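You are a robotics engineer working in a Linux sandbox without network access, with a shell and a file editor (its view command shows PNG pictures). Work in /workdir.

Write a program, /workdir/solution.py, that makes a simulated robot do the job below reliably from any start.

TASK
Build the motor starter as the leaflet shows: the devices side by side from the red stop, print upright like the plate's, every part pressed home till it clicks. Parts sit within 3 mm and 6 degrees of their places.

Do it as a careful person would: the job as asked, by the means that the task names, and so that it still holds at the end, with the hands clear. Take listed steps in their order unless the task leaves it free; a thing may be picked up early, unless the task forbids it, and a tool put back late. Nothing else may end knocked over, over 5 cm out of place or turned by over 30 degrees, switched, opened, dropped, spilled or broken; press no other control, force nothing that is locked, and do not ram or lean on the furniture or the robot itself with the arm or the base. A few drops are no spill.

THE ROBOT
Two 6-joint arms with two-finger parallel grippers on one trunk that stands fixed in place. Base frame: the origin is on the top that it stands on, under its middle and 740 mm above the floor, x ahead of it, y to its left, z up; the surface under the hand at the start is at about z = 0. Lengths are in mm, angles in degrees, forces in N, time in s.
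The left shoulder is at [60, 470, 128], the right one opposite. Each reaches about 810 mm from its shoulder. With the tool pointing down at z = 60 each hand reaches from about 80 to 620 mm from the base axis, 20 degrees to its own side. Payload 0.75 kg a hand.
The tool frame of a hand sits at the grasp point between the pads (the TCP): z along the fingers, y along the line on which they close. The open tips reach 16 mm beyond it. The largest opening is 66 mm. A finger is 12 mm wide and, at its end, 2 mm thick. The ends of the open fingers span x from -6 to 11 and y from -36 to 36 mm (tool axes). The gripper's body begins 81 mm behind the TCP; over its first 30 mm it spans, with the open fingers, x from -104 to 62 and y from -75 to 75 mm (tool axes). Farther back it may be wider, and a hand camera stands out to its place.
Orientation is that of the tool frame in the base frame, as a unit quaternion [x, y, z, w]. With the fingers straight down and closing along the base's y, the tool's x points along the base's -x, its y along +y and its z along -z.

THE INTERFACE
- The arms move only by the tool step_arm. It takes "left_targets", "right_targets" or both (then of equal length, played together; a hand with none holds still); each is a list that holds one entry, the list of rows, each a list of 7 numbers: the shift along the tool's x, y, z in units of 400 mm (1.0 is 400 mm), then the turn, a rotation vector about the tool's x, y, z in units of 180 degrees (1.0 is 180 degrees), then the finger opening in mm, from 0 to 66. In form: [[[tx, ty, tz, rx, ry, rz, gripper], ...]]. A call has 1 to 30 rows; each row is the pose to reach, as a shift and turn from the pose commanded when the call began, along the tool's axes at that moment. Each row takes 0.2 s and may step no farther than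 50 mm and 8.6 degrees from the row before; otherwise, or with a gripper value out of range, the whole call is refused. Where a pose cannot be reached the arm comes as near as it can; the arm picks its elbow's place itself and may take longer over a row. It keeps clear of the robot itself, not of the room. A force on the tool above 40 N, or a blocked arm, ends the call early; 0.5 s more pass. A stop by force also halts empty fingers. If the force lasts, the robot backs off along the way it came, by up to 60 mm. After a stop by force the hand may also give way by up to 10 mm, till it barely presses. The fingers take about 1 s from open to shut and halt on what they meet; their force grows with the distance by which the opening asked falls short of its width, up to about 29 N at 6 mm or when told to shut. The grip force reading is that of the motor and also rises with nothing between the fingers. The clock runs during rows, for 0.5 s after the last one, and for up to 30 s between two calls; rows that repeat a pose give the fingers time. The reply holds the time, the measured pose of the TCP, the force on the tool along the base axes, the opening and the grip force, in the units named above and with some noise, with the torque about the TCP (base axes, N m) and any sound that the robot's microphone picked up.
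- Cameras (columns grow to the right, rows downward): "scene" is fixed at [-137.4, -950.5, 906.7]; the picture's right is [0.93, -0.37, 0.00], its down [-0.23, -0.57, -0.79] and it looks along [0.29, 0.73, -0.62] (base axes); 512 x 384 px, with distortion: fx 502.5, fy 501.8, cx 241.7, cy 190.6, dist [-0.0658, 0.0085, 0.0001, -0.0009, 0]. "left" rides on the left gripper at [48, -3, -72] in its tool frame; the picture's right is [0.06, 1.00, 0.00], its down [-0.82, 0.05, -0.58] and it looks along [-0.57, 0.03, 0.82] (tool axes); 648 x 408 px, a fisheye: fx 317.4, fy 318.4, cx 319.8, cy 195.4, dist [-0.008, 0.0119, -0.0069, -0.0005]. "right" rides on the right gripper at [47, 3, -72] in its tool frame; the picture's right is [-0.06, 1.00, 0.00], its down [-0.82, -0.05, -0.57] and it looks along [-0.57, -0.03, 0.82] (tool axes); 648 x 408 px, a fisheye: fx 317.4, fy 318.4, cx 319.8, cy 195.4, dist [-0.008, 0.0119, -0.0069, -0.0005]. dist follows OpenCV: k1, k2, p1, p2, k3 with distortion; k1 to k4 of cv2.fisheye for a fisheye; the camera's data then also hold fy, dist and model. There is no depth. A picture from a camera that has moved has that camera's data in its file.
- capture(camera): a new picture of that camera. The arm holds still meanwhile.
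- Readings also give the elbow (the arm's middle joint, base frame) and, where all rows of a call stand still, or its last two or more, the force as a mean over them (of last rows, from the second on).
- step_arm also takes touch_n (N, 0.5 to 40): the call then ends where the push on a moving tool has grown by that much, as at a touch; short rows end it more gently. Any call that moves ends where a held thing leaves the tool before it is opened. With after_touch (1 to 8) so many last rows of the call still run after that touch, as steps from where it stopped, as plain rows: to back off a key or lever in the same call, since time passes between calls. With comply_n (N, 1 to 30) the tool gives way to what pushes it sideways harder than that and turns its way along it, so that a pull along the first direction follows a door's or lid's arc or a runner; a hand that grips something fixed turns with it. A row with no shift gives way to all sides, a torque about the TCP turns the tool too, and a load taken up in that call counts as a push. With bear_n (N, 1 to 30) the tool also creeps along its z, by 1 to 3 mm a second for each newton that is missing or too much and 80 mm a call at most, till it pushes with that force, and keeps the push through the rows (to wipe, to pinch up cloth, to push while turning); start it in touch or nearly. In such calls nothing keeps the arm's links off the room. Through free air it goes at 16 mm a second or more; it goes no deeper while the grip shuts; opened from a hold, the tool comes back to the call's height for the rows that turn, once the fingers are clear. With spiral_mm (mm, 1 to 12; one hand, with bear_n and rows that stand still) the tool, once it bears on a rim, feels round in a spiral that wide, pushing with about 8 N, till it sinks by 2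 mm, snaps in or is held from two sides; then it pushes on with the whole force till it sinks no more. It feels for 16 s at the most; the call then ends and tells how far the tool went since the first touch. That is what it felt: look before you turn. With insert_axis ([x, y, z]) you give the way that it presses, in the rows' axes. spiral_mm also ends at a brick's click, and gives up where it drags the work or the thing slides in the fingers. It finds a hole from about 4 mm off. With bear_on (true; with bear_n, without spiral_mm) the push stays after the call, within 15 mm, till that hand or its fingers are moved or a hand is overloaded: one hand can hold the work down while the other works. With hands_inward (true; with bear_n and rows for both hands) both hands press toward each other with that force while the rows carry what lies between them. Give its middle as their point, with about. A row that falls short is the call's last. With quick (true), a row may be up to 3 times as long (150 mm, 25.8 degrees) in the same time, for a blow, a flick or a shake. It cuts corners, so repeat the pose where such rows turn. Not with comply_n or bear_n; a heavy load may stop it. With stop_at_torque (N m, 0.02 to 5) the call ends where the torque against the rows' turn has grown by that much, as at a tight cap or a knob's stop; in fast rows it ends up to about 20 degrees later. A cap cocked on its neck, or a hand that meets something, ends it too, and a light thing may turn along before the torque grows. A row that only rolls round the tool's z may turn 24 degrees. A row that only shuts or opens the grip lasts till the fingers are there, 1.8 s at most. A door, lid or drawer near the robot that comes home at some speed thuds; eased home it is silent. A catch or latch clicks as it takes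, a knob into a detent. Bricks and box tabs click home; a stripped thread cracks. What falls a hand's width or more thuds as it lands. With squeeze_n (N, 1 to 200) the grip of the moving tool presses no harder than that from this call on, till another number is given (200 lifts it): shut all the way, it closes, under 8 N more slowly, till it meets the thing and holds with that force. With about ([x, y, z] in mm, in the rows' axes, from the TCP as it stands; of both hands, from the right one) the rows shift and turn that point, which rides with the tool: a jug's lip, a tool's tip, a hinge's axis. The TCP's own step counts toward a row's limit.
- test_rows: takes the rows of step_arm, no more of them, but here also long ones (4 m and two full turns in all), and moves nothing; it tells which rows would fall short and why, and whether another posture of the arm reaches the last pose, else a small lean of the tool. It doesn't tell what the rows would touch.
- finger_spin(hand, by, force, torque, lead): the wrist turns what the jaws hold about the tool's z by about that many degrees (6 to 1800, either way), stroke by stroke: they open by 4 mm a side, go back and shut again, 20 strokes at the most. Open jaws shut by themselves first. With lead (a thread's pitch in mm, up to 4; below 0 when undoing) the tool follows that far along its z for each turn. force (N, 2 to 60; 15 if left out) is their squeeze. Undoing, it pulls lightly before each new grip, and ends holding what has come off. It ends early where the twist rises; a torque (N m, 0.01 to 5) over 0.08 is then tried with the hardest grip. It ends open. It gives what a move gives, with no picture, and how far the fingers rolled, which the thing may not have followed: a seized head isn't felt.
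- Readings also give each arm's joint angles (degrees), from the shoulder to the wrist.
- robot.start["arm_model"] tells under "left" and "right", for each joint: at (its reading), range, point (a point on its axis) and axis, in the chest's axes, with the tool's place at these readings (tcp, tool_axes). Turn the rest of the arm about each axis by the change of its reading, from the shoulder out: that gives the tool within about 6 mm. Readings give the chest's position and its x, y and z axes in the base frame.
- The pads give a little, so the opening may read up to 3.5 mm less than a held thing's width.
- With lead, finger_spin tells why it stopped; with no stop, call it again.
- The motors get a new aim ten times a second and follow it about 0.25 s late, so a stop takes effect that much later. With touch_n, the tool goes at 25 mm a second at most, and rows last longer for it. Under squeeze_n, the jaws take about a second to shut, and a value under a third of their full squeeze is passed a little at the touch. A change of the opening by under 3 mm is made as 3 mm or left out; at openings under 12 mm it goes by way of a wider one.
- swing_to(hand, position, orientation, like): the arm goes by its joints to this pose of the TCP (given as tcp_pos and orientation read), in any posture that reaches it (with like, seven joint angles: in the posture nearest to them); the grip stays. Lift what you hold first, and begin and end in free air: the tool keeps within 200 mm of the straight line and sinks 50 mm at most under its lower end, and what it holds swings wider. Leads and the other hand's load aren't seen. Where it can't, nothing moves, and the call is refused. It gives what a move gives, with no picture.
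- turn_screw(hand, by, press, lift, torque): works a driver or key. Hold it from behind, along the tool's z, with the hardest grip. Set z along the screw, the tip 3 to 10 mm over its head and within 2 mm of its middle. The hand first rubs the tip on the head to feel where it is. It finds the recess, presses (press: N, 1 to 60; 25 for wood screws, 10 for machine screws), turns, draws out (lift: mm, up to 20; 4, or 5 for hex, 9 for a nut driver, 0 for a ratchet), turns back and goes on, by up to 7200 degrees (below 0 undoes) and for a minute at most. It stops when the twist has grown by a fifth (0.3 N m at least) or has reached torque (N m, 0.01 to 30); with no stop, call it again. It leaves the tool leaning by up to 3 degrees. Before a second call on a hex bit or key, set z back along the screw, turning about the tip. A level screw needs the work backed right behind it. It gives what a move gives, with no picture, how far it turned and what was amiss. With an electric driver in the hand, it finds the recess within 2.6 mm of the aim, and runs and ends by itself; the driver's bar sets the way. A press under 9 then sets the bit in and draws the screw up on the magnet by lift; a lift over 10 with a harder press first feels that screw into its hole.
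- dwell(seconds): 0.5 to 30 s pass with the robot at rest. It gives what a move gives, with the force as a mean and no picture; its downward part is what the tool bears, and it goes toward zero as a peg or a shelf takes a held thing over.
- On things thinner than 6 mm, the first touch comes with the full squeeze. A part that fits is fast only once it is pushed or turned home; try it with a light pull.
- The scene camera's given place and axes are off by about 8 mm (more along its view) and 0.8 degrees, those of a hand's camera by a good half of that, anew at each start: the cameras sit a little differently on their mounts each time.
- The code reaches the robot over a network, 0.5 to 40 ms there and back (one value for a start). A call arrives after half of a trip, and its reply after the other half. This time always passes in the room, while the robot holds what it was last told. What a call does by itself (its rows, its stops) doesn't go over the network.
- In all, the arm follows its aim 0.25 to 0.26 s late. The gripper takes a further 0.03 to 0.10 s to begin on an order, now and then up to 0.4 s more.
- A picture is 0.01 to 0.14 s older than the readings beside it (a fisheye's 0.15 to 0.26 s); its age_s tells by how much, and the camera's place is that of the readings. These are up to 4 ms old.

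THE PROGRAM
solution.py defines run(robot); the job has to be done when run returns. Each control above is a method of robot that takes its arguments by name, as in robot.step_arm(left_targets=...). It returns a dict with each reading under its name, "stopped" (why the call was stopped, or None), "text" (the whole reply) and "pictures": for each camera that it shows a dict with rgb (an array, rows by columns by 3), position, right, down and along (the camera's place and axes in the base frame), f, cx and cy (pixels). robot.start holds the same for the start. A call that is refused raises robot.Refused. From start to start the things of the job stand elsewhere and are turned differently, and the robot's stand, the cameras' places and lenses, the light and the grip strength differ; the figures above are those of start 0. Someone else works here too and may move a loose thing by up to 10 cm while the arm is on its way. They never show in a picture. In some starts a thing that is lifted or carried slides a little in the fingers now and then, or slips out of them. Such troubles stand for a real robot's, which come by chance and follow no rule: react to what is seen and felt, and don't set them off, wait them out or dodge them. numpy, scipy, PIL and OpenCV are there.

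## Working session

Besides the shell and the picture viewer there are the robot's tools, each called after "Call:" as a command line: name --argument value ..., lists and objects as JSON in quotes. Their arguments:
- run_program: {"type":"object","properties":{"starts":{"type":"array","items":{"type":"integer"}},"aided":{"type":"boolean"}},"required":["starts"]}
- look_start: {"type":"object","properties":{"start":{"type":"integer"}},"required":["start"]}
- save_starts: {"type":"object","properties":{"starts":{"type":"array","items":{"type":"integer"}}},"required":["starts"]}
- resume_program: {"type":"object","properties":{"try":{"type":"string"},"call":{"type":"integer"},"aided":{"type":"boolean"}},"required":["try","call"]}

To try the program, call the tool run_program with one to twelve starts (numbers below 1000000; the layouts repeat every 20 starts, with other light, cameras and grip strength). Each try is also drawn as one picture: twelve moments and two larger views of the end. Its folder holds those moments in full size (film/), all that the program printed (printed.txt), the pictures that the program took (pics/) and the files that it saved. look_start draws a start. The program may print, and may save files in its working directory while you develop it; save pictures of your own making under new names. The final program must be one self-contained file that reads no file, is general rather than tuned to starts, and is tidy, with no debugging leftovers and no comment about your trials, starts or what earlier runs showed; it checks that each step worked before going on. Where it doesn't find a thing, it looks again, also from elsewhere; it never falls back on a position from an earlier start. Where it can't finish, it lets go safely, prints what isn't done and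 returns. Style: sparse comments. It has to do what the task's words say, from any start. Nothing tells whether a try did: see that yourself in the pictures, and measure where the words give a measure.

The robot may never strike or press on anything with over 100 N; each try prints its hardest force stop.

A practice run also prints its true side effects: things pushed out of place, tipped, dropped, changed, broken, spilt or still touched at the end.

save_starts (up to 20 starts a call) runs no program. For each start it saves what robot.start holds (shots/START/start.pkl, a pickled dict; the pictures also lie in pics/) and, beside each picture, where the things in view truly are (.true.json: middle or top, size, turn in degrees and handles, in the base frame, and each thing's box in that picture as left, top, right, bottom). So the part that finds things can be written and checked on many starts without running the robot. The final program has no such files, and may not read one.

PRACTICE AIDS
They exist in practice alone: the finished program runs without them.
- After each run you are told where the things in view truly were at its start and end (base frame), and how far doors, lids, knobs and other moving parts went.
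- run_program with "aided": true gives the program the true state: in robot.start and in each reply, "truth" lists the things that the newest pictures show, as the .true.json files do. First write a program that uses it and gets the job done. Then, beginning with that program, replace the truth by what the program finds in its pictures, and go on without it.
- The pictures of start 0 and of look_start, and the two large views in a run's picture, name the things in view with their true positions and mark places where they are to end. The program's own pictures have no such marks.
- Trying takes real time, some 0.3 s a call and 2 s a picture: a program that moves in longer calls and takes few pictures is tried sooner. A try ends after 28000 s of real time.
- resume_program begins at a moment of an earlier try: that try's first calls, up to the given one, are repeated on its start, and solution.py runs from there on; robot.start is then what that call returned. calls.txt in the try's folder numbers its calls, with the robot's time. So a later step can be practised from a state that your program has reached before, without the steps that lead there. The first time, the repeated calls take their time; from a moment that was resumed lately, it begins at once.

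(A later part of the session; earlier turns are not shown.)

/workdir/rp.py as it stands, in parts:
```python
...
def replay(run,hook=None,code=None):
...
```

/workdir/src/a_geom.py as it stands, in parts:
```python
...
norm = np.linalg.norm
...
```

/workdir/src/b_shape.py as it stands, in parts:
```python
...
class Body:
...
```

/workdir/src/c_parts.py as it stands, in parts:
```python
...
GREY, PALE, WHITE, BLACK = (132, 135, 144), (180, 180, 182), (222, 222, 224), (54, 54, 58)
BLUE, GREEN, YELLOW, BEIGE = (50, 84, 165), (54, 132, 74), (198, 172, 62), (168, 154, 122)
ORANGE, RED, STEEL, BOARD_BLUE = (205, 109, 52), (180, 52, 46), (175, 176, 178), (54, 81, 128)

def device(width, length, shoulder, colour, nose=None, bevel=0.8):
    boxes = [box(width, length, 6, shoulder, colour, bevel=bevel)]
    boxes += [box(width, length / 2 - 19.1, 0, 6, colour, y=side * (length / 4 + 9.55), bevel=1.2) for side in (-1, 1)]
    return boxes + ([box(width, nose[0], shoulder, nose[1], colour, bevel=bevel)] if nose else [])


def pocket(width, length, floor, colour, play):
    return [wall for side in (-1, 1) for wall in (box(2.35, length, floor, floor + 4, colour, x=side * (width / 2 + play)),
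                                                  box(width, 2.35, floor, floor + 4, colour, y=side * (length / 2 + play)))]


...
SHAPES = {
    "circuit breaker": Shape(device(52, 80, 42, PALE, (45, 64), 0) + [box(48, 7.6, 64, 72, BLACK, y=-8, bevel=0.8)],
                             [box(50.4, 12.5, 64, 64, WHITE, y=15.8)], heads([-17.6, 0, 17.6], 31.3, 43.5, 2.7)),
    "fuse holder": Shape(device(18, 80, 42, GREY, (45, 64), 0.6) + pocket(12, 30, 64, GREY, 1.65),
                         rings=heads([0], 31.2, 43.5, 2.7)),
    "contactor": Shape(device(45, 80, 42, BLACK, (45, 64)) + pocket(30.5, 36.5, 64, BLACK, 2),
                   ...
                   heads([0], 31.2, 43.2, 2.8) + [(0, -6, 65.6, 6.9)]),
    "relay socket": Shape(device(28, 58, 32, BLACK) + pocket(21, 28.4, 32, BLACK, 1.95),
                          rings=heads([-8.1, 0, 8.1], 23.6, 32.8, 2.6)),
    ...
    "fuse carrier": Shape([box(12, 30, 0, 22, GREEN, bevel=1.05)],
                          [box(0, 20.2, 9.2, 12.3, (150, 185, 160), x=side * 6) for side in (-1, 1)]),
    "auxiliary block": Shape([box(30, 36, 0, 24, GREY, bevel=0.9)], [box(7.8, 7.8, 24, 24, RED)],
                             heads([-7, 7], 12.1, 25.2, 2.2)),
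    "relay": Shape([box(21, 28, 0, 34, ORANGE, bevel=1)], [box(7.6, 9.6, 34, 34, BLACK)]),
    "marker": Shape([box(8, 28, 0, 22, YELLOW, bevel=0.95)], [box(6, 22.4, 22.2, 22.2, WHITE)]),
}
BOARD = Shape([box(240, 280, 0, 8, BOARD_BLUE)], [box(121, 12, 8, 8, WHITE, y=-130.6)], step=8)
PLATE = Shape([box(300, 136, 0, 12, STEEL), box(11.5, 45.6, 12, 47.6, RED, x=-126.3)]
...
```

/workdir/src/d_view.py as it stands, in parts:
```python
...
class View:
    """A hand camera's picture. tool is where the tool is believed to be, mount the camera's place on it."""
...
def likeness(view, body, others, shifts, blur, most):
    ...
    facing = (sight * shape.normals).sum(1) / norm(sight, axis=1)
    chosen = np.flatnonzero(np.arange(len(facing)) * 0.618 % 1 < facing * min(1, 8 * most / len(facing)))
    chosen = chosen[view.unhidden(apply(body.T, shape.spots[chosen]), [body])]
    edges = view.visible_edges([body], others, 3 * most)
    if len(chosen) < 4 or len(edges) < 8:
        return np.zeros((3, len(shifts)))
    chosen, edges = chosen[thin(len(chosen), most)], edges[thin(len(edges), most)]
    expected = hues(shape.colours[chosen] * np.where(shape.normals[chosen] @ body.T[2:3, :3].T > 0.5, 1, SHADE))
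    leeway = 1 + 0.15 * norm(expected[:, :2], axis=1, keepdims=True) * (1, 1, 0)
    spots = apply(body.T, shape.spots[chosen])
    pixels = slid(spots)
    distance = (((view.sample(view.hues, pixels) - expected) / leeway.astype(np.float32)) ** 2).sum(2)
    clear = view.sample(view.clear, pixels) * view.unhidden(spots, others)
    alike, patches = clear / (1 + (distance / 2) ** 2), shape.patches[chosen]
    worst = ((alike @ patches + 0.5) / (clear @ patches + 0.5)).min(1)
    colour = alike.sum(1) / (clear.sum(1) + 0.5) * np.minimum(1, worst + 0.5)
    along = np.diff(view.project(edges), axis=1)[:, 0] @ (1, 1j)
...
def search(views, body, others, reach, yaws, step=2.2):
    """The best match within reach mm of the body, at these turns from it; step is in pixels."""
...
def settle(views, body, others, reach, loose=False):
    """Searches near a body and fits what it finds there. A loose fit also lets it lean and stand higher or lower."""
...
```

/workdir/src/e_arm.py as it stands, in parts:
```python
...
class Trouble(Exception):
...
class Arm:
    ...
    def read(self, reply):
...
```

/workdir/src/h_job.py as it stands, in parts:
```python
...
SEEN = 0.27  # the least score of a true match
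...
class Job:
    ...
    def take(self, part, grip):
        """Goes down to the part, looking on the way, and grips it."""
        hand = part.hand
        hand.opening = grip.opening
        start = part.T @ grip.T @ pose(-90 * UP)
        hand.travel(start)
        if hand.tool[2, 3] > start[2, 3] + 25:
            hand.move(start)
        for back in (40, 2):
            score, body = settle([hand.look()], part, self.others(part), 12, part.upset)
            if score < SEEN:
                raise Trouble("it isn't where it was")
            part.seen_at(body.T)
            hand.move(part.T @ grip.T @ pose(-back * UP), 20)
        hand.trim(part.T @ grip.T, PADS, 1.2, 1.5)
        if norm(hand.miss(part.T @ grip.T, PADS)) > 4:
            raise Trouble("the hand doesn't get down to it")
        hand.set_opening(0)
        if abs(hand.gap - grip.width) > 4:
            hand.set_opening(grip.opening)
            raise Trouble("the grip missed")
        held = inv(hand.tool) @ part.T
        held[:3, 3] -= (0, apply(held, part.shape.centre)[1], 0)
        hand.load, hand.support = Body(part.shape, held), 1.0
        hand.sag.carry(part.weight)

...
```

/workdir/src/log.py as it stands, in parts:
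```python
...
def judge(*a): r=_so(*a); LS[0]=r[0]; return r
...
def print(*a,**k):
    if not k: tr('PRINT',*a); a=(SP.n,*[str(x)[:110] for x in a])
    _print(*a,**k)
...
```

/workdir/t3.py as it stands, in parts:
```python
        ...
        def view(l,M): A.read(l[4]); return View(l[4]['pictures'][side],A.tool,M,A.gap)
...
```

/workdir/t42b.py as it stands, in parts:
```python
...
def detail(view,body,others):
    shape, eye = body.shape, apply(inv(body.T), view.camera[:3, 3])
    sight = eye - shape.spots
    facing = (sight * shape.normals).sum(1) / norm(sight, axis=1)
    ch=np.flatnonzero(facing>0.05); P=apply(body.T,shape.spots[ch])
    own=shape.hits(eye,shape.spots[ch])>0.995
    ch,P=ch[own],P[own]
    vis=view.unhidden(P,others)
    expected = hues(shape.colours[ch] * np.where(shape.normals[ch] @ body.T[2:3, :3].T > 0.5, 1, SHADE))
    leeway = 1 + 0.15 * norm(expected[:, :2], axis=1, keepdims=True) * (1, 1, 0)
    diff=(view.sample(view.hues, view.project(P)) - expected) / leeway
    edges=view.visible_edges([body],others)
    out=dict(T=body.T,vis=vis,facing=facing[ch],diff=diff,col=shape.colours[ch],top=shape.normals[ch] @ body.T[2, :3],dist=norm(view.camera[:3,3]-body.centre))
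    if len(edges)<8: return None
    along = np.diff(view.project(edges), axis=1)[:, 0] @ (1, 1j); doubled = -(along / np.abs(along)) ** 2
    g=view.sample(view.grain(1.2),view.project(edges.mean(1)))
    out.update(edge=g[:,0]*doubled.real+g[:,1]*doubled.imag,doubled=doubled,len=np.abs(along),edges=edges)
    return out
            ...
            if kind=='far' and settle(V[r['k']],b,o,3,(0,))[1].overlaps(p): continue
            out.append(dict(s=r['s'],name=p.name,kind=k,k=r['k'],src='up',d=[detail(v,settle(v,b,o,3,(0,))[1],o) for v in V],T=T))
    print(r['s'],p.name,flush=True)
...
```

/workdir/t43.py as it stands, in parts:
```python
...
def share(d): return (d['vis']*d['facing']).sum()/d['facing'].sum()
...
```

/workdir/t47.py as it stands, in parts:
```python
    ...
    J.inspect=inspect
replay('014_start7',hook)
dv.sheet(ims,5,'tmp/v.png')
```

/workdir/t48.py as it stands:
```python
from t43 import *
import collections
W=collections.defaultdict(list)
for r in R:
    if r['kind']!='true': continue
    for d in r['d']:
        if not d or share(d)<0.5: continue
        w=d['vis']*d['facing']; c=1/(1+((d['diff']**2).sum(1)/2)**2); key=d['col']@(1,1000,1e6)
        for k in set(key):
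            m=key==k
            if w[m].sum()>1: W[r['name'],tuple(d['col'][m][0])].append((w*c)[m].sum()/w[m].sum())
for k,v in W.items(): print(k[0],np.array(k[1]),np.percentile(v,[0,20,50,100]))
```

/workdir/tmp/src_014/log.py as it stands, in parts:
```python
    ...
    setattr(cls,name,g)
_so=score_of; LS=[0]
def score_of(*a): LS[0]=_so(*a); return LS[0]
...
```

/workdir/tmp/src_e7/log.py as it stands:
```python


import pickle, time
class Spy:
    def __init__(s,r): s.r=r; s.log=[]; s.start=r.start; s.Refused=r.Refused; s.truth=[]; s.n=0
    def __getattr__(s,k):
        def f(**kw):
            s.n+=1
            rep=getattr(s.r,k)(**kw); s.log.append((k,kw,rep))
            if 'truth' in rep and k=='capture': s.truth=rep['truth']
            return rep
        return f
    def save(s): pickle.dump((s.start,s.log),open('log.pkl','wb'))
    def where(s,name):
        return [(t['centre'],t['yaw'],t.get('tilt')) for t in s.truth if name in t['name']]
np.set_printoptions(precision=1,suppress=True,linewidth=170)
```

```bash
cd /workdir; sed -i 's/settle(v,b,o,3,(0,))/settle([v],b,o,3)/; s/settle(V\[r\[.k.\]\],b,o,3,(0,))/settle([V[r["k"]]],b,o,3)/; s/vis=view.unhidden(P,others)/vis=view.unhidden(P,others)\&(view.sample(view.clear,view.project(P))>.99)/' t42b.py
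python3 - <<'E'
s=open('/workdir/t42b.py').read()
s=s.replace("out.append(dict(","out.append(dict(j=[settle(V[a:a+2],b,o,3,True)[0] for a in (0,2)],")
open('/workdir/t42b.py','w').write(s)
E
python3 t42b.py | tail -1; python3 t48.py | grep -v "^grey\|^blue\|^end\|^cont"; python3 - <<'E'
from t43 import *
for n in dict.fromkeys(r['name'] for r in R):
    t=[];f=[];ra=[]
    for s in (8,9,1,18):
        rs=[r for r in R if r['name']==n and r['s']==s]; tt=[r['j'][0] for r in rs if r['kind']=='true'][0]; t.append(tt)
        f+=[r['j'][r['k']//2] for r in rs if r['kind']=='far']; ra+=[r['j'][0]/tt for r in rs if r['kind']=='near']
    print(n.ljust(16),np.array(t),'%.2f r %.2f'%(max(f+[0]),max(ra+[0])))
E
```

```text
18 marker
circuit breaker [180. 180. 182.] [0.78 0.82 0.89 0.93]
circuit breaker [54. 54. 58.] [0.64 0.74 0.9  0.99]
circuit breaker [222. 222. 224.] [0.94 0.95 0.96 1.  ]
fuse holder [132. 135. 144.] [0.79 0.83 0.86 0.91]
timer [ 50.  84. 165.] [0.89 0.92 0.95 0.96]
timer [222. 222. 224.] [0.78 0.82 0.85 0.95]
relay socket [54. 54. 58.] [0.48 0.51 0.6  0.75]
auxiliary block [132. 135. 144.] [0.9  0.92 0.97 0.99]
auxiliary block [180.  52.  46.] [0.53 0.55 0.65 0.84]
earth terminal [198. 172.  62.] [0.86 0.9  0.91 0.99]
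earth terminal [ 54. 132.  74.] [0.7  0.73 0.81 0.86]
fuse carrier [ 54. 132.  74.] [0.68 0.73 0.8  0.95]
fuse carrier [150. 185. 160.] [0.43 0.49 0.51 0.64]
relay [205. 109.  52.] [0.7  0.72 0.83 0.88]
relay [54. 54. 58.] [0.03 0.03 0.04 0.13]
marker [198. 172.  62.] [0.48 0.53 0.57 0.83]
marker [222. 222. 224.] [0.97 0.97 0.98 1.  ]
circuit breaker  [0.7  0.69 0.67 0.69] 0.11 r 0.72
fuse holder      [0.59 0.6  0.56 0.64] 0.27 r 0.66
contactor        [0.45 0.48 0.45 0.49] 0.05 r 0.85
timer            [0.54 0.51 0.49 0.56] 0.18 r 0.73
relay socket     [0.46 0.47 0.47 0.47] 0.30 r 1.03
auxiliary block  [0.66 0.64 0.64 0.7 ] 0.28 r 1.12
grey terminal    [0.76 0.74 0.69 0.76] 0.19 r 0.76
blue terminal    [0.56 0.56 0.58 0.56] 0.17 r 0.66
earth terminal   [0.59 0.59 0.58 0.59] 0.16 r 0.45
end stop         [0.72 0.69 0.65 0.66] 0.12 r 1.00
fuse carrier     [0.74 0.77 0.74 0.76] 0.27 r 1.08
relay            [0.47 0.53 0.5  0.49] 0.00 r 1.48
marker           [0.55 0.56 0.6  0.58] 0.09 r 0.56
```

```bash
cd /workdir; cat > t49.py <<'E'
from t43 import *
import collections
W=collections.defaultdict(list)
for r in R:
    if r['kind']!='true': continue
    for d in r['d']:
        if not d or share(d)<0.5: continue
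        key=d['col']@(1,1000,1e6)
        for k in set(key):
            for top in (0,1):
                m=(key==k)&d['vis']&((d['top']>.5)==top)&(d['facing']>.3)
                if m.sum()>1: W[r['name'],tuple(d['col'][m][0]),top].append(np.median(d['diff'][m],0))
for k,v in W.items(): print(k[0],np.array(k[1]),k[2],np.mean(v,0),np.std(v,0))
E
python3 t49.py
```

```text
circuit breaker [180. 180. 182.] 0 [0.48 0.03 0.17] [0.09 0.02 0.13]
circuit breaker [180. 180. 182.] 1 [-0.    0.01 -0.24] [0.03 0.02 0.17]
circuit breaker [54. 54. 58.] 0 [0.74 0.18 1.71] [0.11 0.02 0.24]
circuit breaker [54. 54. 58.] 1 [ 0.1   0.07 -0.11] [0.08 0.02 0.18]
circuit breaker [222. 222. 224.] 1 [-0.06 -0.02  0.09] [0.03 0.03 0.08]
fuse holder [132. 135. 144.] 1 [-0.07 -0.02 -0.78] [0.04 0.01 0.22]
fuse holder [132. 135. 144.] 0 [ 0.25  0.02 -0.02] [0.09 0.02 0.12]
contactor [54. 54. 58.] 1 [ 0.09  0.06 -0.12] [0.07 0.02 0.55]
contactor [54. 54. 58.] 0 [-1.12 -0.1  -0.1 ] [1.67 0.2  0.54]
timer [ 50.  84. 165.] 0 [-0.42  0.19 -0.05] [0.07 0.01 0.29]
timer [ 50.  84. 165.] 1 [ 0.27  0.1  -0.14] [0.42 0.08 0.14]
timer [222. 222. 224.] 1 [-0.34 -0.13 -0.5 ] [0.14 0.06 0.15]
relay socket [54. 54. 58.] 0 [-2.04 -0.3  -0.19] [0.28 0.05 0.23]
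relay socket [54. 54. 58.] 1 [ 0.05  0.05 -0.82] [0.1  0.02 0.14]
auxiliary block [132. 135. 144.] 0 [ 0.18 -0.03  0.36] [0.07 0.02 0.11]
auxiliary block [132. 135. 144.] 1 [0.04 0.01 0.19] [0.03 0.02 0.11]
auxiliary block [180.  52.  46.] 1 [-1.06  0.54  0.19] [0.13 0.06 0.11]
grey terminal [132. 135. 144.] 1 [0.   0.01 0.3 ] [0.06 0.02 0.14]
blue terminal [ 50.  84. 165.] 1 [1.16 0.25 0.58] [0.26 0.06 0.18]
blue terminal [ 50.  84. 165.] 0 [-0.33  0.17 -0.95] [0.1  0.05 0.09]
earth terminal [198. 172.  62.] 0 [ 0.44 -0.02  0.03] [0.11 0.08 0.15]
earth terminal [198. 172.  62.] 1 [0.37 0.22 0.03] [0.11 0.05 0.23]
earth terminal [ 54. 132.  74.] 0 [-0.45  0.21 -0.09] [0.06 0.13 0.17]
earth terminal [ 54. 132.  74.] 1 [-0.07 -0.22 -0.06] [0.03 0.2  0.29]
end stop [168. 154. 122.] 0 [0.72 0.06 0.15] [0.54 0.04 0.58]
end stop [168. 154. 122.] 1 [ 0.06 -0.01 -0.23] [0.06 0.02 0.11]
fuse carrier [ 54. 132.  74.] 1 [ 0.03 -0.29  0.26] [0.03 0.16 0.16]
fuse carrier [150. 185. 160.] 0 [-0.35  0.22 -1.31] [0.06 0.1  0.1 ]
fuse carrier [ 54. 132.  74.] 0 [-0.48 -1.2  -0.56] [0.03 0.09 0.06]
relay [205. 109.  52.] 0 [ 0.04 -0.35  0.1 ] [0.53 0.03 0.15]
relay [205. 109.  52.] 1 [-0.12 -0.01 -0.07] [0.14 0.03 0.17]
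relay [54. 54. 58.] 1 [ 3.04 -0.5  -0.16] [0.25 0.07 0.27]
marker [198. 172.  62.] 0 [-0.22 -0.45 -0.34] [0.23 0.12 0.51]
marker [222. 222. 224.] 1 [ 0.2   0.07 -0.05] [0.11 0.05 0.08]
grey terminal [132. 135. 144.] 0 [ 0.34  0.01 -0.02] [0. 0. 0.]
```

```bash
cd /workdir; sed -i 's/box(7.6, 9.6, 34, 34, BLACK)/box(7.6, 9.6, 34, 34, (61, 51, 46))/; s/12.3, (150, 185, 160), x/12.3, (110, 145, 120), x/' src/c_parts.py; ./mk.sh src/[a-h]_*.py src/log.py
cat > t50.py <<'E'
# replay old logs: compare take/inspect scores with the new scoring
import sys; from rp import *; import dv,collections
S=collections.defaultdict(list)
def conv(view): 
    v=dv.View(view.lens,view.tool,view.mount,view.gap); return v
def cb(G,b):
    for n,sh in list(G['SHAPES'].items())+[('P',G['PLATE'])]:
        if sh is b.shape: return dv.Body(dv.SHAPES.get(n,dv.PLATE),b.T),n
def hook(G,r):
    st=G['settle']; J=G['Job']; ins=J.inspect; so=G['score_of']; state={}
    def settle(view,body,others,reach,*a,**k):
        m=st(view,body,others,reach,*a,**k)
        if reach==12:
            b,n=cb(G,body); S[n,'take'].append((m[0],dv.settle([conv(view)],b,[cb(G,o)[0] for o in others],12)[0]))
        return m
    def score_of(view,body,others):
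        s=so(view,body,others)
        if state.get('i'):
            b,n=cb(G,body); S[n,'insp'].append((s,dv.judge([conv(view)],[b],[cb(G,o)[0] for o in others])[0]))
        return s
    def inspect(*a):
        state['i']=1
        try: ins(*a)
        finally: state['i']=0
    G['settle']=settle; G['score_of']=score_of; J.inspect=inspect
for run in ('014_start7','014_start10','014_start11','014_start13'): replay(run,hook)
for k in sorted(S,key=lambda k:k[1]): v=np.array(S[k]); print(k,v.min(0),v.mean(0))
E
python3 t50.py
```

```text
('circuit breaker', 'insp') [0.53 0.52] [0.57 0.55]
('fuse holder', 'insp') [0.41 0.41] [0.42 0.42]
('contactor', 'insp') [0.42 0.42] [0.47 0.47]
('timer', 'insp') [0.21 0.2 ] [0.43 0.45]
('relay socket', 'insp') [0.23 0.19] [0.27 0.25]
('grey terminal', 'insp') [0.46 0.46] [0.51 0.5 ]
('blue terminal', 'insp') [0.55 0.55] [0.58 0.57]
('earth terminal', 'insp') [0.57 0.56] [0.6  0.58]
('end stop', 'insp') [0.5  0.49] [0.53 0.52]
('fuse carrier', 'insp') [0.74 0.73] [0.76 0.74]
('auxiliary block', 'insp') [0.72 0.74] [0.74 0.77]
('relay', 'insp') [0.8  0.75] [0.83 0.79]
('marker', 'insp') [0.8  0.74] [0.81 0.76]
('circuit breaker', 'take') [0.67 0.64] [0.71 0.68]
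('fuse holder', 'take') [0.55 0.55] [0.59 0.58]
('contactor', 'take') [0.4 0.4] [0.49 0.48]
('timer', 'take') [0.7  0.71] [0.74 0.75]
('relay socket', 'take') [0.31 0.28] [0.43 0.43]
('grey terminal', 'take') [0.74 0.73] [0.79 0.78]
('blue terminal', 'take') [0.5  0.49] [0.68 0.67]
('earth terminal', 'take') [0.61 0.6 ] [0.69 0.68]
('end stop', 'take') [0.72 0.71] [0.74 0.73]
('fuse carrier', 'take') [0.76 0.69] [0.82 0.76]
('auxiliary block', 'take') [0.73 0.77] [0.75 0.79]
('relay', 'take') [0.87 0.86] [0.92 0.9 ]
('marker', 'take') [0.85 0.8 ] [0.91 0.87]
```

```bash
cd /workdir; python3 - <<'E'
def sub(f,a,b):
    s=open(f).read(); assert s.count(a)==1,(f,a,s.count(a)); open(f,'w').write(s.replace(a,b))
sub('src/d_view.py',"leeway = 1 + 0.15 * norm(expected[:, :2], axis=1, keepdims=True) * (1, 1, 0)","leeway = 1 + (0.15 * norm(expected[:, :2], axis=1) + 0.7 * np.maximum(0, 13.5 - expected[:, 2]))[:, None] * (1, 1, 0)")
sub('src/c_parts.py',"device(28, 58, 32, BLACK) + pocket(21, 28.4, 32, BLACK, 1.95)","device(28, 58, 32, JET) + pocket(21, 28.4, 32, JET, 1.95)")
sub('src/c_parts.py',"ORANGE, RED, STEEL, BOARD_BLUE = (205, 109, 52), (180, 52, 46), (175, 176, 178), (54, 81, 128)","ORANGE, RED, STEEL, JET = (205, 109, 52), (180, 52, 46), (175, 176, 178), (42, 42, 45)")
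sub('src/c_parts.py',"0, 8, BOARD_BLUE)","0, 8, (54, 81, 128))")
sub('src/h_job.py',"""            if score < SEEN:
                raise Trouble("it isn't""","""            if score < 0.8 * SEEN:
                raise Trouble("it isn't""")
E
python3 t50.py | grep "sock\|cont"; ./mk.sh src/[a-h]_*.py src/log.py
```

```text
('contactor', 'insp') [0.42 0.43] [0.47 0.48]
('relay socket', 'insp') [0.23 0.34] [0.27 0.39]
('contactor', 'take') [0.4  0.44] [0.49 0.51]
('relay socket', 'take') [0.31 0.51] [0.43 0.58]
```

Call:
run_program --starts '[8,9,16,17,19,12]' --aided true

```text
start 8: the program ran to its end; ended at 817 s after 464 calls; force stops 0; side effects: none; picture: runs/017_start8/film.png
truly, at the start (base frame, mm): circuit breaker middle [225.0, 350.0, 44.0], turned -84.0 degrees; fuse holder middle [229.0, 275.0, 43.0], turned -91.0 degrees; rail contactor middle [233.0, 204.0, 42.0], turned -85.0 degrees; blue timer middle [354.0, 369.0, 42.0], turned -89.0 degrees; relay socket middle [358.0, 307.0, 27.0], turned -82.0 degrees; grey terminal middle [218.0, -256.0, 31.0], turned -96.0 degrees; grey terminal middle [210.0, -308.0, 31.0], turned -103.0 degrees; grey terminal middle [201.0, -359.0, 31.0], turned -97.0 degrees; blue terminal middle [193.0, -412.0, 31.0], turned -101.0 degrees; earth terminal middle [302.0, -270.0, 31.0], turned -94.0 degrees; end stop middle [293.0, -324.0, 27.0], turned -96.0 degrees; fuse carrier middle [284.0, -384.0, 19.0], turned -95.0 degrees; auxiliary block middle [362.0, 225.0, 20.0], turned -83.0 degrees; orange relay middle [379.0, -313.0, 25.0], turned -95.0 degrees; yellow marker middle [366.0, -397.0, 19.0], turned -95.0 degrees; mounting plate middle [270.0, -25.0, 24.0], turned -90.0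 degrees
truly, at the end (base frame, mm): circuit breaker middle [270.0, 69.0, 49.0], turned -90.0 degrees; fuse holder middle [270.0, 33.0, 48.0], turned -90.0 degrees; rail contactor middle [270.0, 1.0, 47.0], turned -90.0 degrees; blue timer middle [270.0, -31.0, 47.0], turned -90.0 degrees; relay socket middle [270.0, -55.0, 32.0], turned -90.0 degrees; grey terminal middle [270.0, -87.0, 36.0], turned -90.0 degrees; grey terminal middle [270.0, -75.0, 36.0], turned -90.0 degrees; grey terminal middle [270.0, -100.0, 36.0], turned -90.0 degrees; blue terminal middle [270.0, -112.0, 36.0], turned -90.0 degrees; earth terminal middle [270.0, -125.0, 36.0], turned -90.0 degrees; end stop middle [270.0, -138.0, 32.0], turned -90.0 degrees; fuse carrier middle [271.0, 33.0, 89.0], turned -90.0 degrees; auxiliary block middle [270.0, 1.0, 90.0], turned -90.0 degrees; orange relay middle [270.0, -55.0, 63.0], turned -90.0 degrees; yellow marker middle [270.0, -138.0, 57.0], turned -90.0 degrees; switchgear kit board middle [297.0, 284.0, 4.0], turned -87.0 degrees
464 Every part has clicked home and was seen in its place.
calls 464 t 817.3 cpu 44

start 9: the program ran to its end; ended at 770 s after 433 calls; force stops 0; side effects: none; picture: runs/017_start9/film.png
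truly, at the start (base frame, mm): circuit breaker middle [211.0, 346.0, 44.0], turned -82.0 degrees; fuse holder middle [217.0, 272.0, 43.0], turned -89.0 degrees; rail contactor middle [223.0, 201.0, 42.0], turned -83.0 degrees; blue timer middle [340.0, 369.0, 42.0], turned -87.0 degrees; relay socket middle [345.0, 307.0, 27.0], turned -80.0 degrees; grey terminal middle [230.0, -255.0, 31.0], turned -87.0 degrees; grey terminal middle [230.0, -307.0, 31.0], turned -94.0 degrees; grey terminal middle [230.0, -359.0, 31.0], turned -88.0 degrees; blue terminal middle [230.0, -413.0, 31.0], turned -92.0 degrees; earth terminal middle [315.0, -255.0, 31.0], turned -85.0 degrees; end stop middle [315.0, -310.0, 27.0], turned -87.0 degrees; fuse carrier middle [315.0, -370.0, 19.0], turned -86.0 degrees; auxiliary block middle [351.0, 225.0, 20.0], turned -81.0 degrees; orange relay middle [398.0, -285.0, 25.0], turned -86.0 degrees; yellow marker middle [398.0, -370.0, 19.0], turned -86.0 degrees; mounting plate middle [270.0, -25.0, 24.0], turned -90.0 degrees
truly, at the end (base frame, mm): circuit breaker middle [270.0, 69.0, 49.0], turned -90.0 degrees; fuse holder middle [270.0, 33.0, 48.0], turned -90.0 degrees; rail contactor middle [270.0, 1.0, 47.0], turned -90.0 degrees; blue timer middle [271.0, -31.0, 47.0], turned -90.0 degrees; relay socket middle [270.0, -55.0, 32.0], turned -90.0 degrees; grey terminal middle [270.0, -87.0, 36.0], turned -90.0 degrees; grey terminal middle [270.0, -100.0, 36.0], turned -90.0 degrees; grey terminal middle [270.0, -75.0, 36.0], turned -90.0 degrees; blue terminal middle [270.0, -112.0, 36.0], turned -90.0 degrees; earth terminal middle [270.0, -125.0, 36.0], turned -90.0 degrees; end stop middle [270.0, -138.0, 32.0],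 turned -90.0 degrees; fuse carrier middle [270.0, 33.0, 89.0], turned -90.0 degrees; auxiliary block middle [270.0, 1.0, 90.0], turned -90.0 degrees; orange relay middle [270.0, -55.0, 63.0], turned -90.0 degrees; yellow marker middle [270.0, -138.0, 57.0], turned -90.0 degrees; switchgear kit board middle [284.0, 282.0, 4.0], turned -85.0 degrees
433 Every part has clicked home and was seen in its place.
calls 433 t 770.5 cpu 48

start 16: the program ran to its end; ended at 806 s after 463 calls; force stops 0; side effects: none; picture: runs/017_start16/film.png
truly, at the start (base frame, mm): circuit breaker middle [204.0, 346.0, 44.0], turned -80.0 degrees; fuse holder middle [212.0, 271.0, 43.0], turned -87.0 degrees; rail contactor middle [220.0, 201.0, 42.0], turned -81.0 degrees; blue timer middle [331.0, 373.0, 42.0], turned -85.0 degrees; relay socket middle [339.0, 311.0, 27.0], turned -78.0 degrees; grey terminal middle [224.0, -242.0, 31.0], turned -92.0 degrees; grey terminal middle [220.0, -294.0, 31.0], turned -99.0 degrees; grey terminal middle [215.0, -345.0, 31.0], turned -93.0 degrees; blue terminal middle [210.0, -399.0, 31.0], turned -97.0 degrees; earth terminal middle [309.0, -249.0, 31.0], turned -90.0 degrees; end stop middle [304.0, -304.0, 27.0], turned -92.0 degrees; fuse carrier middle [299.0, -364.0, 19.0], turned -91.0 degrees; auxiliary block middle [348.0, 230.0, 20.0], turned -79.0 degrees; orange relay middle [389.0, -286.0, 25.0], turned -91.0 degrees; yellow marker middle [381.0, -371.0, 19.0], turned -91.0 degrees; mounting plate middle [270.0, -25.0, 24.0], turned -90.0 degrees
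truly, at the end (base frame, mm): circuit breaker middle [270.0, 68.0, 49.0], turned -90.0 degrees; fuse holder middle [270.0, 33.0, 48.0], turned -90.0 degrees; rail contactor middle [270.0, 1.0, 47.0], turned -90.0 degrees; blue timer middle [270.0, -31.0, 47.0], turned -90.0 degrees; relay socket middle [270.0, -55.0, 32.0], turned -91.0 degrees; grey terminal middle [270.0, -88.0, 36.0], turned -90.0 degrees; grey terminal middle [270.0, -75.0, 36.0], turned -90.0 degrees; grey terminal middle [270.0, -100.0, 36.0], turned -90.0 degrees; blue terminal middle [270.0, -113.0, 36.0], turned -90.0 degrees; earth terminal middle [270.0, -125.0, 36.0], turned -90.0 degrees; end stop middle [270.0, -139.0, 32.0], turned -90.0 degrees; fuse carrier middle [270.0, 33.0, 89.0], turned -90.0 degrees; auxiliary block middle [270.0, 1.0, 90.0], turned -90.0 degrees; orange relay middle [270.0, -55.0, 63.0], turned -90.0 degrees; yellow marker middle [270.0, -139.0, 57.0], turned -90.0 degrees; terminal kit board middle [297.0, -328.0, 4.0], turned -95.0 degrees
353 fuse carrier: it isn't where it was
463 Every part has clicked home and was seen in its place.
calls 463 t 806.2 cpu 52

start 17: the program ran to its end; ended at 782 s after 441 calls; force stops 0; side effects: none; picture: runs/017_start17/film.png
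truly, at the start (base frame, mm): circuit breaker middle [203.0, 365.0, 44.0], turned -80.0 degrees; fuse holder middle [211.0, 290.0, 43.0], turned -87.0 degrees; rail contactor middle [219.0, 220.0, 42.0], turned -81.0 degrees; blue timer middle [331.0, 392.0, 42.0], turned -85.0 degrees; relay socket middle [338.0, 330.0, 27.0], turned -78.0 degrees; grey terminal middle [211.0, -246.0, 31.0], turned -87.0 degrees; grey terminal middle [211.0, -298.0, 31.0], turned -94.0 degrees; grey terminal middle [211.0, -350.0, 31.0], turned -88.0 degrees; blue terminal middle [210.0, -404.0, 31.0], turned -92.0 degrees; earth terminal middle [296.0, -246.0, 31.0], turned -85.0 degrees; end stop middle [296.0, -301.0, 27.0], turned -87.0 degrees; fuse carrier middle [295.0, -361.0, 19.0], turned -86.0 degrees; auxiliary block middle [347.0, 249.0, 20.0], turned -79.0 degrees; orange relay middle [379.0, -277.0, 25.0], turned -86.0 degrees; yellow marker middle [378.0, -362.0, 19.0], turned -86.0 degrees; mounting plate middle [270.0, -25.0, 24.0], turned -90.0 degrees
truly, at the end (base frame, mm): circuit breaker middle [270.0, 68.0, 49.0], turned -90.0 degrees; fuse holder middle [270.0, 33.0, 48.0], turned -90.0 degrees; rail contactor middle [270.0, 1.0, 47.0], turned -90.0 degrees; blue timer middle [270.0, -31.0, 47.0], turned -90.0 degrees; relay socket middle [270.0, -54.0, 32.0], turned -90.0 degrees; grey terminal middle [270.0, -75.0, 36.0], turned -90.0 degrees; grey terminal middle [270.0, -88.0, 36.0], turned -90.0 degrees; grey terminal middle [270.0, -100.0, 36.0], turned -90.0 degrees; blue terminal middle [270.0, -113.0, 36.0], turned -90.0 degrees; earth terminal middle [270.0, -125.0, 36.0], turned -90.0 degrees; end stop middle [270.0, -139.0, 32.0],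 turned -90.0 degrees; fuse carrier middle [270.0, 33.0, 89.0], turned -90.0 degrees; auxiliary block middle [270.0, 1.0, 90.0], turned -90.0 degrees; yellow marker middle [270.0, -139.0, 57.0], turned -90.0 degrees; switchgear kit board middle [278.0, 303.0, 4.0], turned -83.0 degrees; terminal kit board middle [291.0, -326.0, 4.0], turned -90.0 degrees
441 Every part has clicked home and was seen in its place.
calls 441 t 782.0 cpu 46

start 19: the program ran to its end; ended at 840 s after 449 calls; force stops 0; side effects: none; picture: runs/017_start19/film.png
truly, at the start (base frame, mm): circuit breaker middle [223.0, 354.0, 44.0], turned -81.0 degrees; fuse holder middle [231.0, 279.0, 43.0], turned -88.0 degrees; rail contactor middle [238.0, 208.0, 42.0], turned -82.0 degrees; blue timer middle [351.0, 379.0, 42.0], turned -86.0 degrees; relay socket middle [357.0, 318.0, 27.0], turned -79.0 degrees; grey terminal middle [191.0, -248.0, 31.0], turned -84.0 degrees; grey terminal middle [194.0, -300.0, 31.0], turned -91.0 degrees; grey terminal middle [197.0, -352.0, 31.0], turned -85.0 degrees; blue terminal middle [201.0, -405.0, 31.0], turned -89.0 degrees; earth terminal middle [276.0, -243.0, 31.0], turned -82.0 degrees; end stop middle [279.0, -297.0, 27.0], turned -84.0 degrees; fuse carrier middle [283.0, -357.0, 19.0], turned -83.0 degrees; auxiliary block middle [366.0, 236.0, 20.0], turned -80.0 degrees; orange relay middle [361.0, -268.0, 25.0], turned -83.0 degrees; yellow marker middle [366.0, -352.0, 19.0], turned -83.0 degrees; mounting plate middle [270.0, -25.0, 24.0], turned -90.0 degrees
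truly, at the end (base frame, mm): circuit breaker middle [270.0, 68.0, 49.0], turned -90.0 degrees; fuse holder middle [270.0, 33.0, 48.0], turned -90.0 degrees; rail contactor middle [270.0, 1.0, 47.0], turned -90.0 degrees; blue timer middle [270.0, -31.0, 47.0], turned -90.0 degrees; relay socket middle [270.0, -55.0, 32.0], turned -90.0 degrees; grey terminal middle [270.0, -100.0, 36.0], turned -90.0 degrees; grey terminal middle [270.0, -75.0, 36.0], turned -90.0 degrees; grey terminal middle [270.0, -88.0, 36.0], turned -90.0 degrees; blue terminal middle [270.0, -113.0, 36.0], turned -90.0 degrees; earth terminal middle [270.0, -125.0, 36.0], turned -90.0 degrees; end stop middle [270.0, -139.0, 32.0], turned -89.0 degrees; fuse carrier middle [271.0, 33.0, 89.0], turned -90.0 degrees; auxiliary block middle [270.0, 1.0, 90.0], turned -90.0 degrees; orange relay middle [270.0, -55.0, 63.0], turned -90.0 degrees; switchgear kit board middle [298.0, 291.0, 4.0], turned -84.0 degrees; terminal kit board middle [276.0, -323.0, 4.0], turned -87.0 degrees
449 Every part has clicked home and was seen in its place.
calls 449 t 839.7 cpu 97

start 12: the program ran to its end; ended at 750 s after 429 calls; force stops 0; side effects: none; picture: runs/017_start12/film.png
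truly, at the start (base frame, mm): circuit breaker middle [224.0, 362.0, 44.0], turned -82.0 degrees; fuse holder middle [230.0, 287.0, 43.0], turned -89.0 degrees; rail contactor middle [236.0, 216.0, 42.0], turned -83.0 degrees; blue timer middle [353.0, 384.0, 42.0], turned -87.0 degrees; relay socket middle [358.0, 322.0, 27.0], turned -80.0 degrees; grey terminal middle [230.0, -245.0, 31.0], turned -88.0 degrees; grey terminal middle [229.0, -297.0, 31.0], turned -95.0 degrees; grey terminal middle [227.0, -349.0, 31.0], turned -89.0 degrees; blue terminal middle [226.0, -403.0, 31.0], turned -93.0 degrees; earth terminal middle [315.0, -247.0, 31.0], turned -86.0 degrees; end stop middle [314.0, -302.0, 27.0], turned -88.0 degrees; fuse carrier middle [312.0, -362.0, 19.0], turned -87.0 degrees; auxiliary block middle [364.0, 241.0, 20.0], turned -81.0 degrees; orange relay middle [397.0, -279.0, 25.0], turned -87.0 degrees; yellow marker middle [395.0, -364.0, 19.0], turned -87.0 degrees; mounting plate middle [270.0, -25.0, 24.0], turned -90.0 degrees
truly, at the end (base frame, mm): circuit breaker middle [270.0, 69.0, 49.0], turned -90.0 degrees; fuse holder middle [270.0, 33.0, 48.0], turned -90.0 degrees; rail contactor middle [270.0, 1.0, 47.0], turned -90.0 degrees; blue timer middle [270.0, -31.0, 47.0], turned -90.0 degrees; relay socket middle [270.0, -54.0, 32.0], turned -90.0 degrees; grey terminal middle [270.0, -87.0, 36.0], turned -90.0 degrees; grey terminal middle [270.0, -75.0, 36.0], turned -90.0 degrees; grey terminal middle [270.0, -100.0, 36.0], turned -90.0 degrees; blue terminal middle [270.0, -112.0, 36.0], turned -90.0 degrees; earth terminal middle [270.0, -125.0, 36.0], turned -90.0 degrees; end stop middle [270.0, -138.0, 32.0],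 turned -90.0 degrees; fuse carrier middle [270.0, 33.0, 89.0], turned -90.0 degrees; auxiliary block middle [270.0, 1.0, 90.0], turned -90.0 degrees; orange relay middle [270.0, -54.0, 63.0], turned -90.0 degrees; yellow marker middle [270.0, -138.0, 57.0], turned -90.0 degrees; switchgear kit board middle [298.0, 297.0, 4.0], turned -85.0 degrees
429 Every part has clicked home and was seen in its place.
calls 429 t 750.3 cpu 42
```

```bash
cd /workdir; cat > sm.py <<'E'
import sys,re,glob
for d in sorted(glob.glob(f'/workdir/runs/{sys.argv[1]}_*'),key=lambda d:int(d.split('start')[1])):
    L=open(d+'/trace.txt').read().splitlines(); print('==',d.split('/')[-1],'done',sum(' DONE ' in l for l in L),'snaps',sum('>> snap' in l for l in L),'presses',sum('bear 6.0' in l for l in L))
    for l in L:
        if ' DONE ' in l:
            m=re.search(r'DONE (.*?) \[(.*?)\] ([\d.]+) nominal y (\S+) \(\[(.*?)\], (\S+), (\d+)\)',l)
            if not m: continue
            c=[float(v) for v in m[5].split(',')]
            if abs(c[0]-270)>1 or abs(c[1]-float(m[4]))>1 or int(m[7])>1 or abs(abs(float(m[6]))-90)>1 or float(m[3])<0.3: print('  ',l[:150])
        elif re.search(r'PRINT|FIND|PUT| match |   test',l) and 'Every part' not in l or ('>>' in l and '>> snap None' not in l): print('  ',l[:170])
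E
python3 sm.py 017; grep "DONE relay \[\|DONE marker" runs/017_start17/trace.txt runs/017_start19/trace.txt | cut -c1-170
```

```text
== 017_start8 done 15 snaps 15 presses 15
   247    test right hand would fall short: row 6 (row 6: the arm would meet the robot's body; short by 40.0 mm and 0.0 degrees; no clear posture reaches the last po
   248    test right hand would fall short: row 6 (row 6: the arm would meet the robot's body; short by 55.0 mm and 0.0 degrees; no clear posture reaches the last po
   249    test right hand would fall short: row 6 (row 6: the arm would meet the robot's body; short by 48.0 mm and 0.0 degrees; no clear posture reaches the last po
   250    test right hand would fall short: row 6 (row 6: the arm would meet the robot's body; short by 20.0 mm and 0.0 degrees; no clear posture reaches the last po
   251    test right hand would fall short: row 6 (row 6: the arm would meet the robot's body; short by 27.0 mm and 0.0 degrees; no clear posture reaches the last po
   252    test right hand would fall short: row 6 (row 6: the arm would meet the robot's body; short by 69.0 mm and 0.0 degrees; no clear posture reaches the last po
   253    test right hand would fall short: row 6 (row 6: the arm would meet the robot's body; short by 40.0 mm and 0.0 degrees; no clear posture reaches the last po
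   264 PUT blue terminal [ 310.8 -421.7    8.     0.     0.   -99.5]
== 017_start9 done 15 snaps 15 presses 15
   137  DONE timer [ 0.   0.3  0.8 -0.1  2.8 -0. ] 0.53 nominal y -31.0 ([271.0, -32.0, 47.0], -90.0, 3) t 266.0
   242  DONE grey terminal [-0.2 -0.1  0.1  0.3  0.4 -0.2] 0.48 nominal y -100.0 ([270.0, -87.0, 36.0], -90.0, 0) t 444.7
== 017_start12 done 15 snaps 15 presses 15
== 017_start16 done 15 snaps 15 presses 15
   82  DONE fuse holder [ 0.3  0.   1.  -0.9  1.6 -0.1] 0.41 nominal y 33.0 ([271.0, 32.0, 48.0], -90.0, 2) t 172.5
   135  DONE timer [ 0.4 -0.   1.2  0.1  2.6  0. ] 0.53 nominal y -31.0 ([270.0, -33.0, 47.0], -90.0, 3) t 258.3
   247    test right hand would fall short: row 6 (row 6: the arm would meet the robot's body; short by 7.0 mm and 0.0 degrees; no clear posture reaches the last pos
   248    test right hand would fall short: row 6 (row 6: the arm would meet the robot's body; short by 22.0 mm and 0.0 degrees; no clear posture reaches the last po
   249    test right hand would fall short: row 6 (row 6: the arm would meet the robot's body; short by 21.0 mm and 0.0 degrees; no clear posture reaches the last po
   261 PUT blue terminal [ 331.9 -401.7    8.     0.    -0.   -97.7]
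   353 PRINT fuse carrier: it isn't where it was
   354 FIND fuse carrier [ 296.3 -360.4   20.5]
   358  match 100 0.80 (array([ 240.4, -341. ,   19.8]), array([ 0.1, -0.1, 90.9])) ([244.0, -344.0, 19.0], -88.0, 0)
   362  match 0 0.79 (array([ 241.9, -339.9,   21. ]), array([-0.2,  0.1, 90.9])) ([244.0, -344.0, 19.0], -88.0, 0)
== 017_start17 done 15 snaps 15 presses 15
   78  DONE fuse holder [ 0.   0.5  0.7 -0.2  1.6  0. ] 0.40 nominal y 33.0 ([270.0, 32.0, 48.0], -90.0, 2) t 168.7
   240    test right hand would fall short: row 6 (row 6: the arm would meet the robot's body; short by 12.0 mm and 0.0 degrees; no clear posture reaches the last po
   241    test right hand would fall short: row 6 (row 6: the arm would meet the robot's body; short by 26.0 mm and 0.0 degrees; no clear posture reaches the last po
   242    test right hand would fall short: row 6 (row 6: the arm would meet the robot's body; short by 25.0 mm and 0.0 degrees; no clear posture reaches the last po
   253 PUT blue terminal [ 338.8 -404.9    8.     0.    -0.   -92.8]
== 017_start19 done 15 snaps 15 presses 15
   80  DONE fuse holder [ 0.1  0.4  1.  -0.2  2.4  0.2] 0.41 nominal y 33.0 ([270.0, 32.0, 48.0], -90.0, 3) t 171.5
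   244    test right hand would fall short: row 6 (row 6: the arm would meet the robot's body; short by 30.0 mm and 0.0 degrees; no clear posture reaches the last po
   245    test right hand would fall short: row 6 (row 6: the arm would meet the robot's body; short by 44.0 mm and 0.0 degrees; no clear posture reaches the last po
   246    test right hand would fall short: row 6 (row 6: the arm would meet the robot's body; short by 40.0 mm and 0.0 degrees; no clear posture reaches the last po
   256 PUT blue terminal [ 332.4 -393.8    8.     0.    -0.   -88.4]
runs/017_start17/trace.txt:415  DONE relay [0.1 0.  1.5 0.1 0.3 0.1] 0.83 nominal y -54.5 ([270.0, -54.0, 63.0], -90.0, 0) t 736.7
runs/017_start17/trace.txt:438  DONE marker [ 0.5 -0.   0.4 -0.  -0.7 -0. ] 0.78 nominal y -138.5 ([270.0, -139.0, 57.0], -90.0, 0) t 773.8
runs/017_start19/trace.txt:422  DONE relay [ 1.4 -0.   1.8  0.2 -0.8  0. ] 0.76 nominal y -54.5 ([270.0, -55.0, 63.0], -90.0, 0) t 785.6
runs/017_start19/trace.txt:446  DONE marker [ 0.3  0.   0.9  0.2 -0.5 -0.2] 0.74 nominal y -138.5 ([270.0, -139.0, 57.0], -90.0, 0) t 831.6
```

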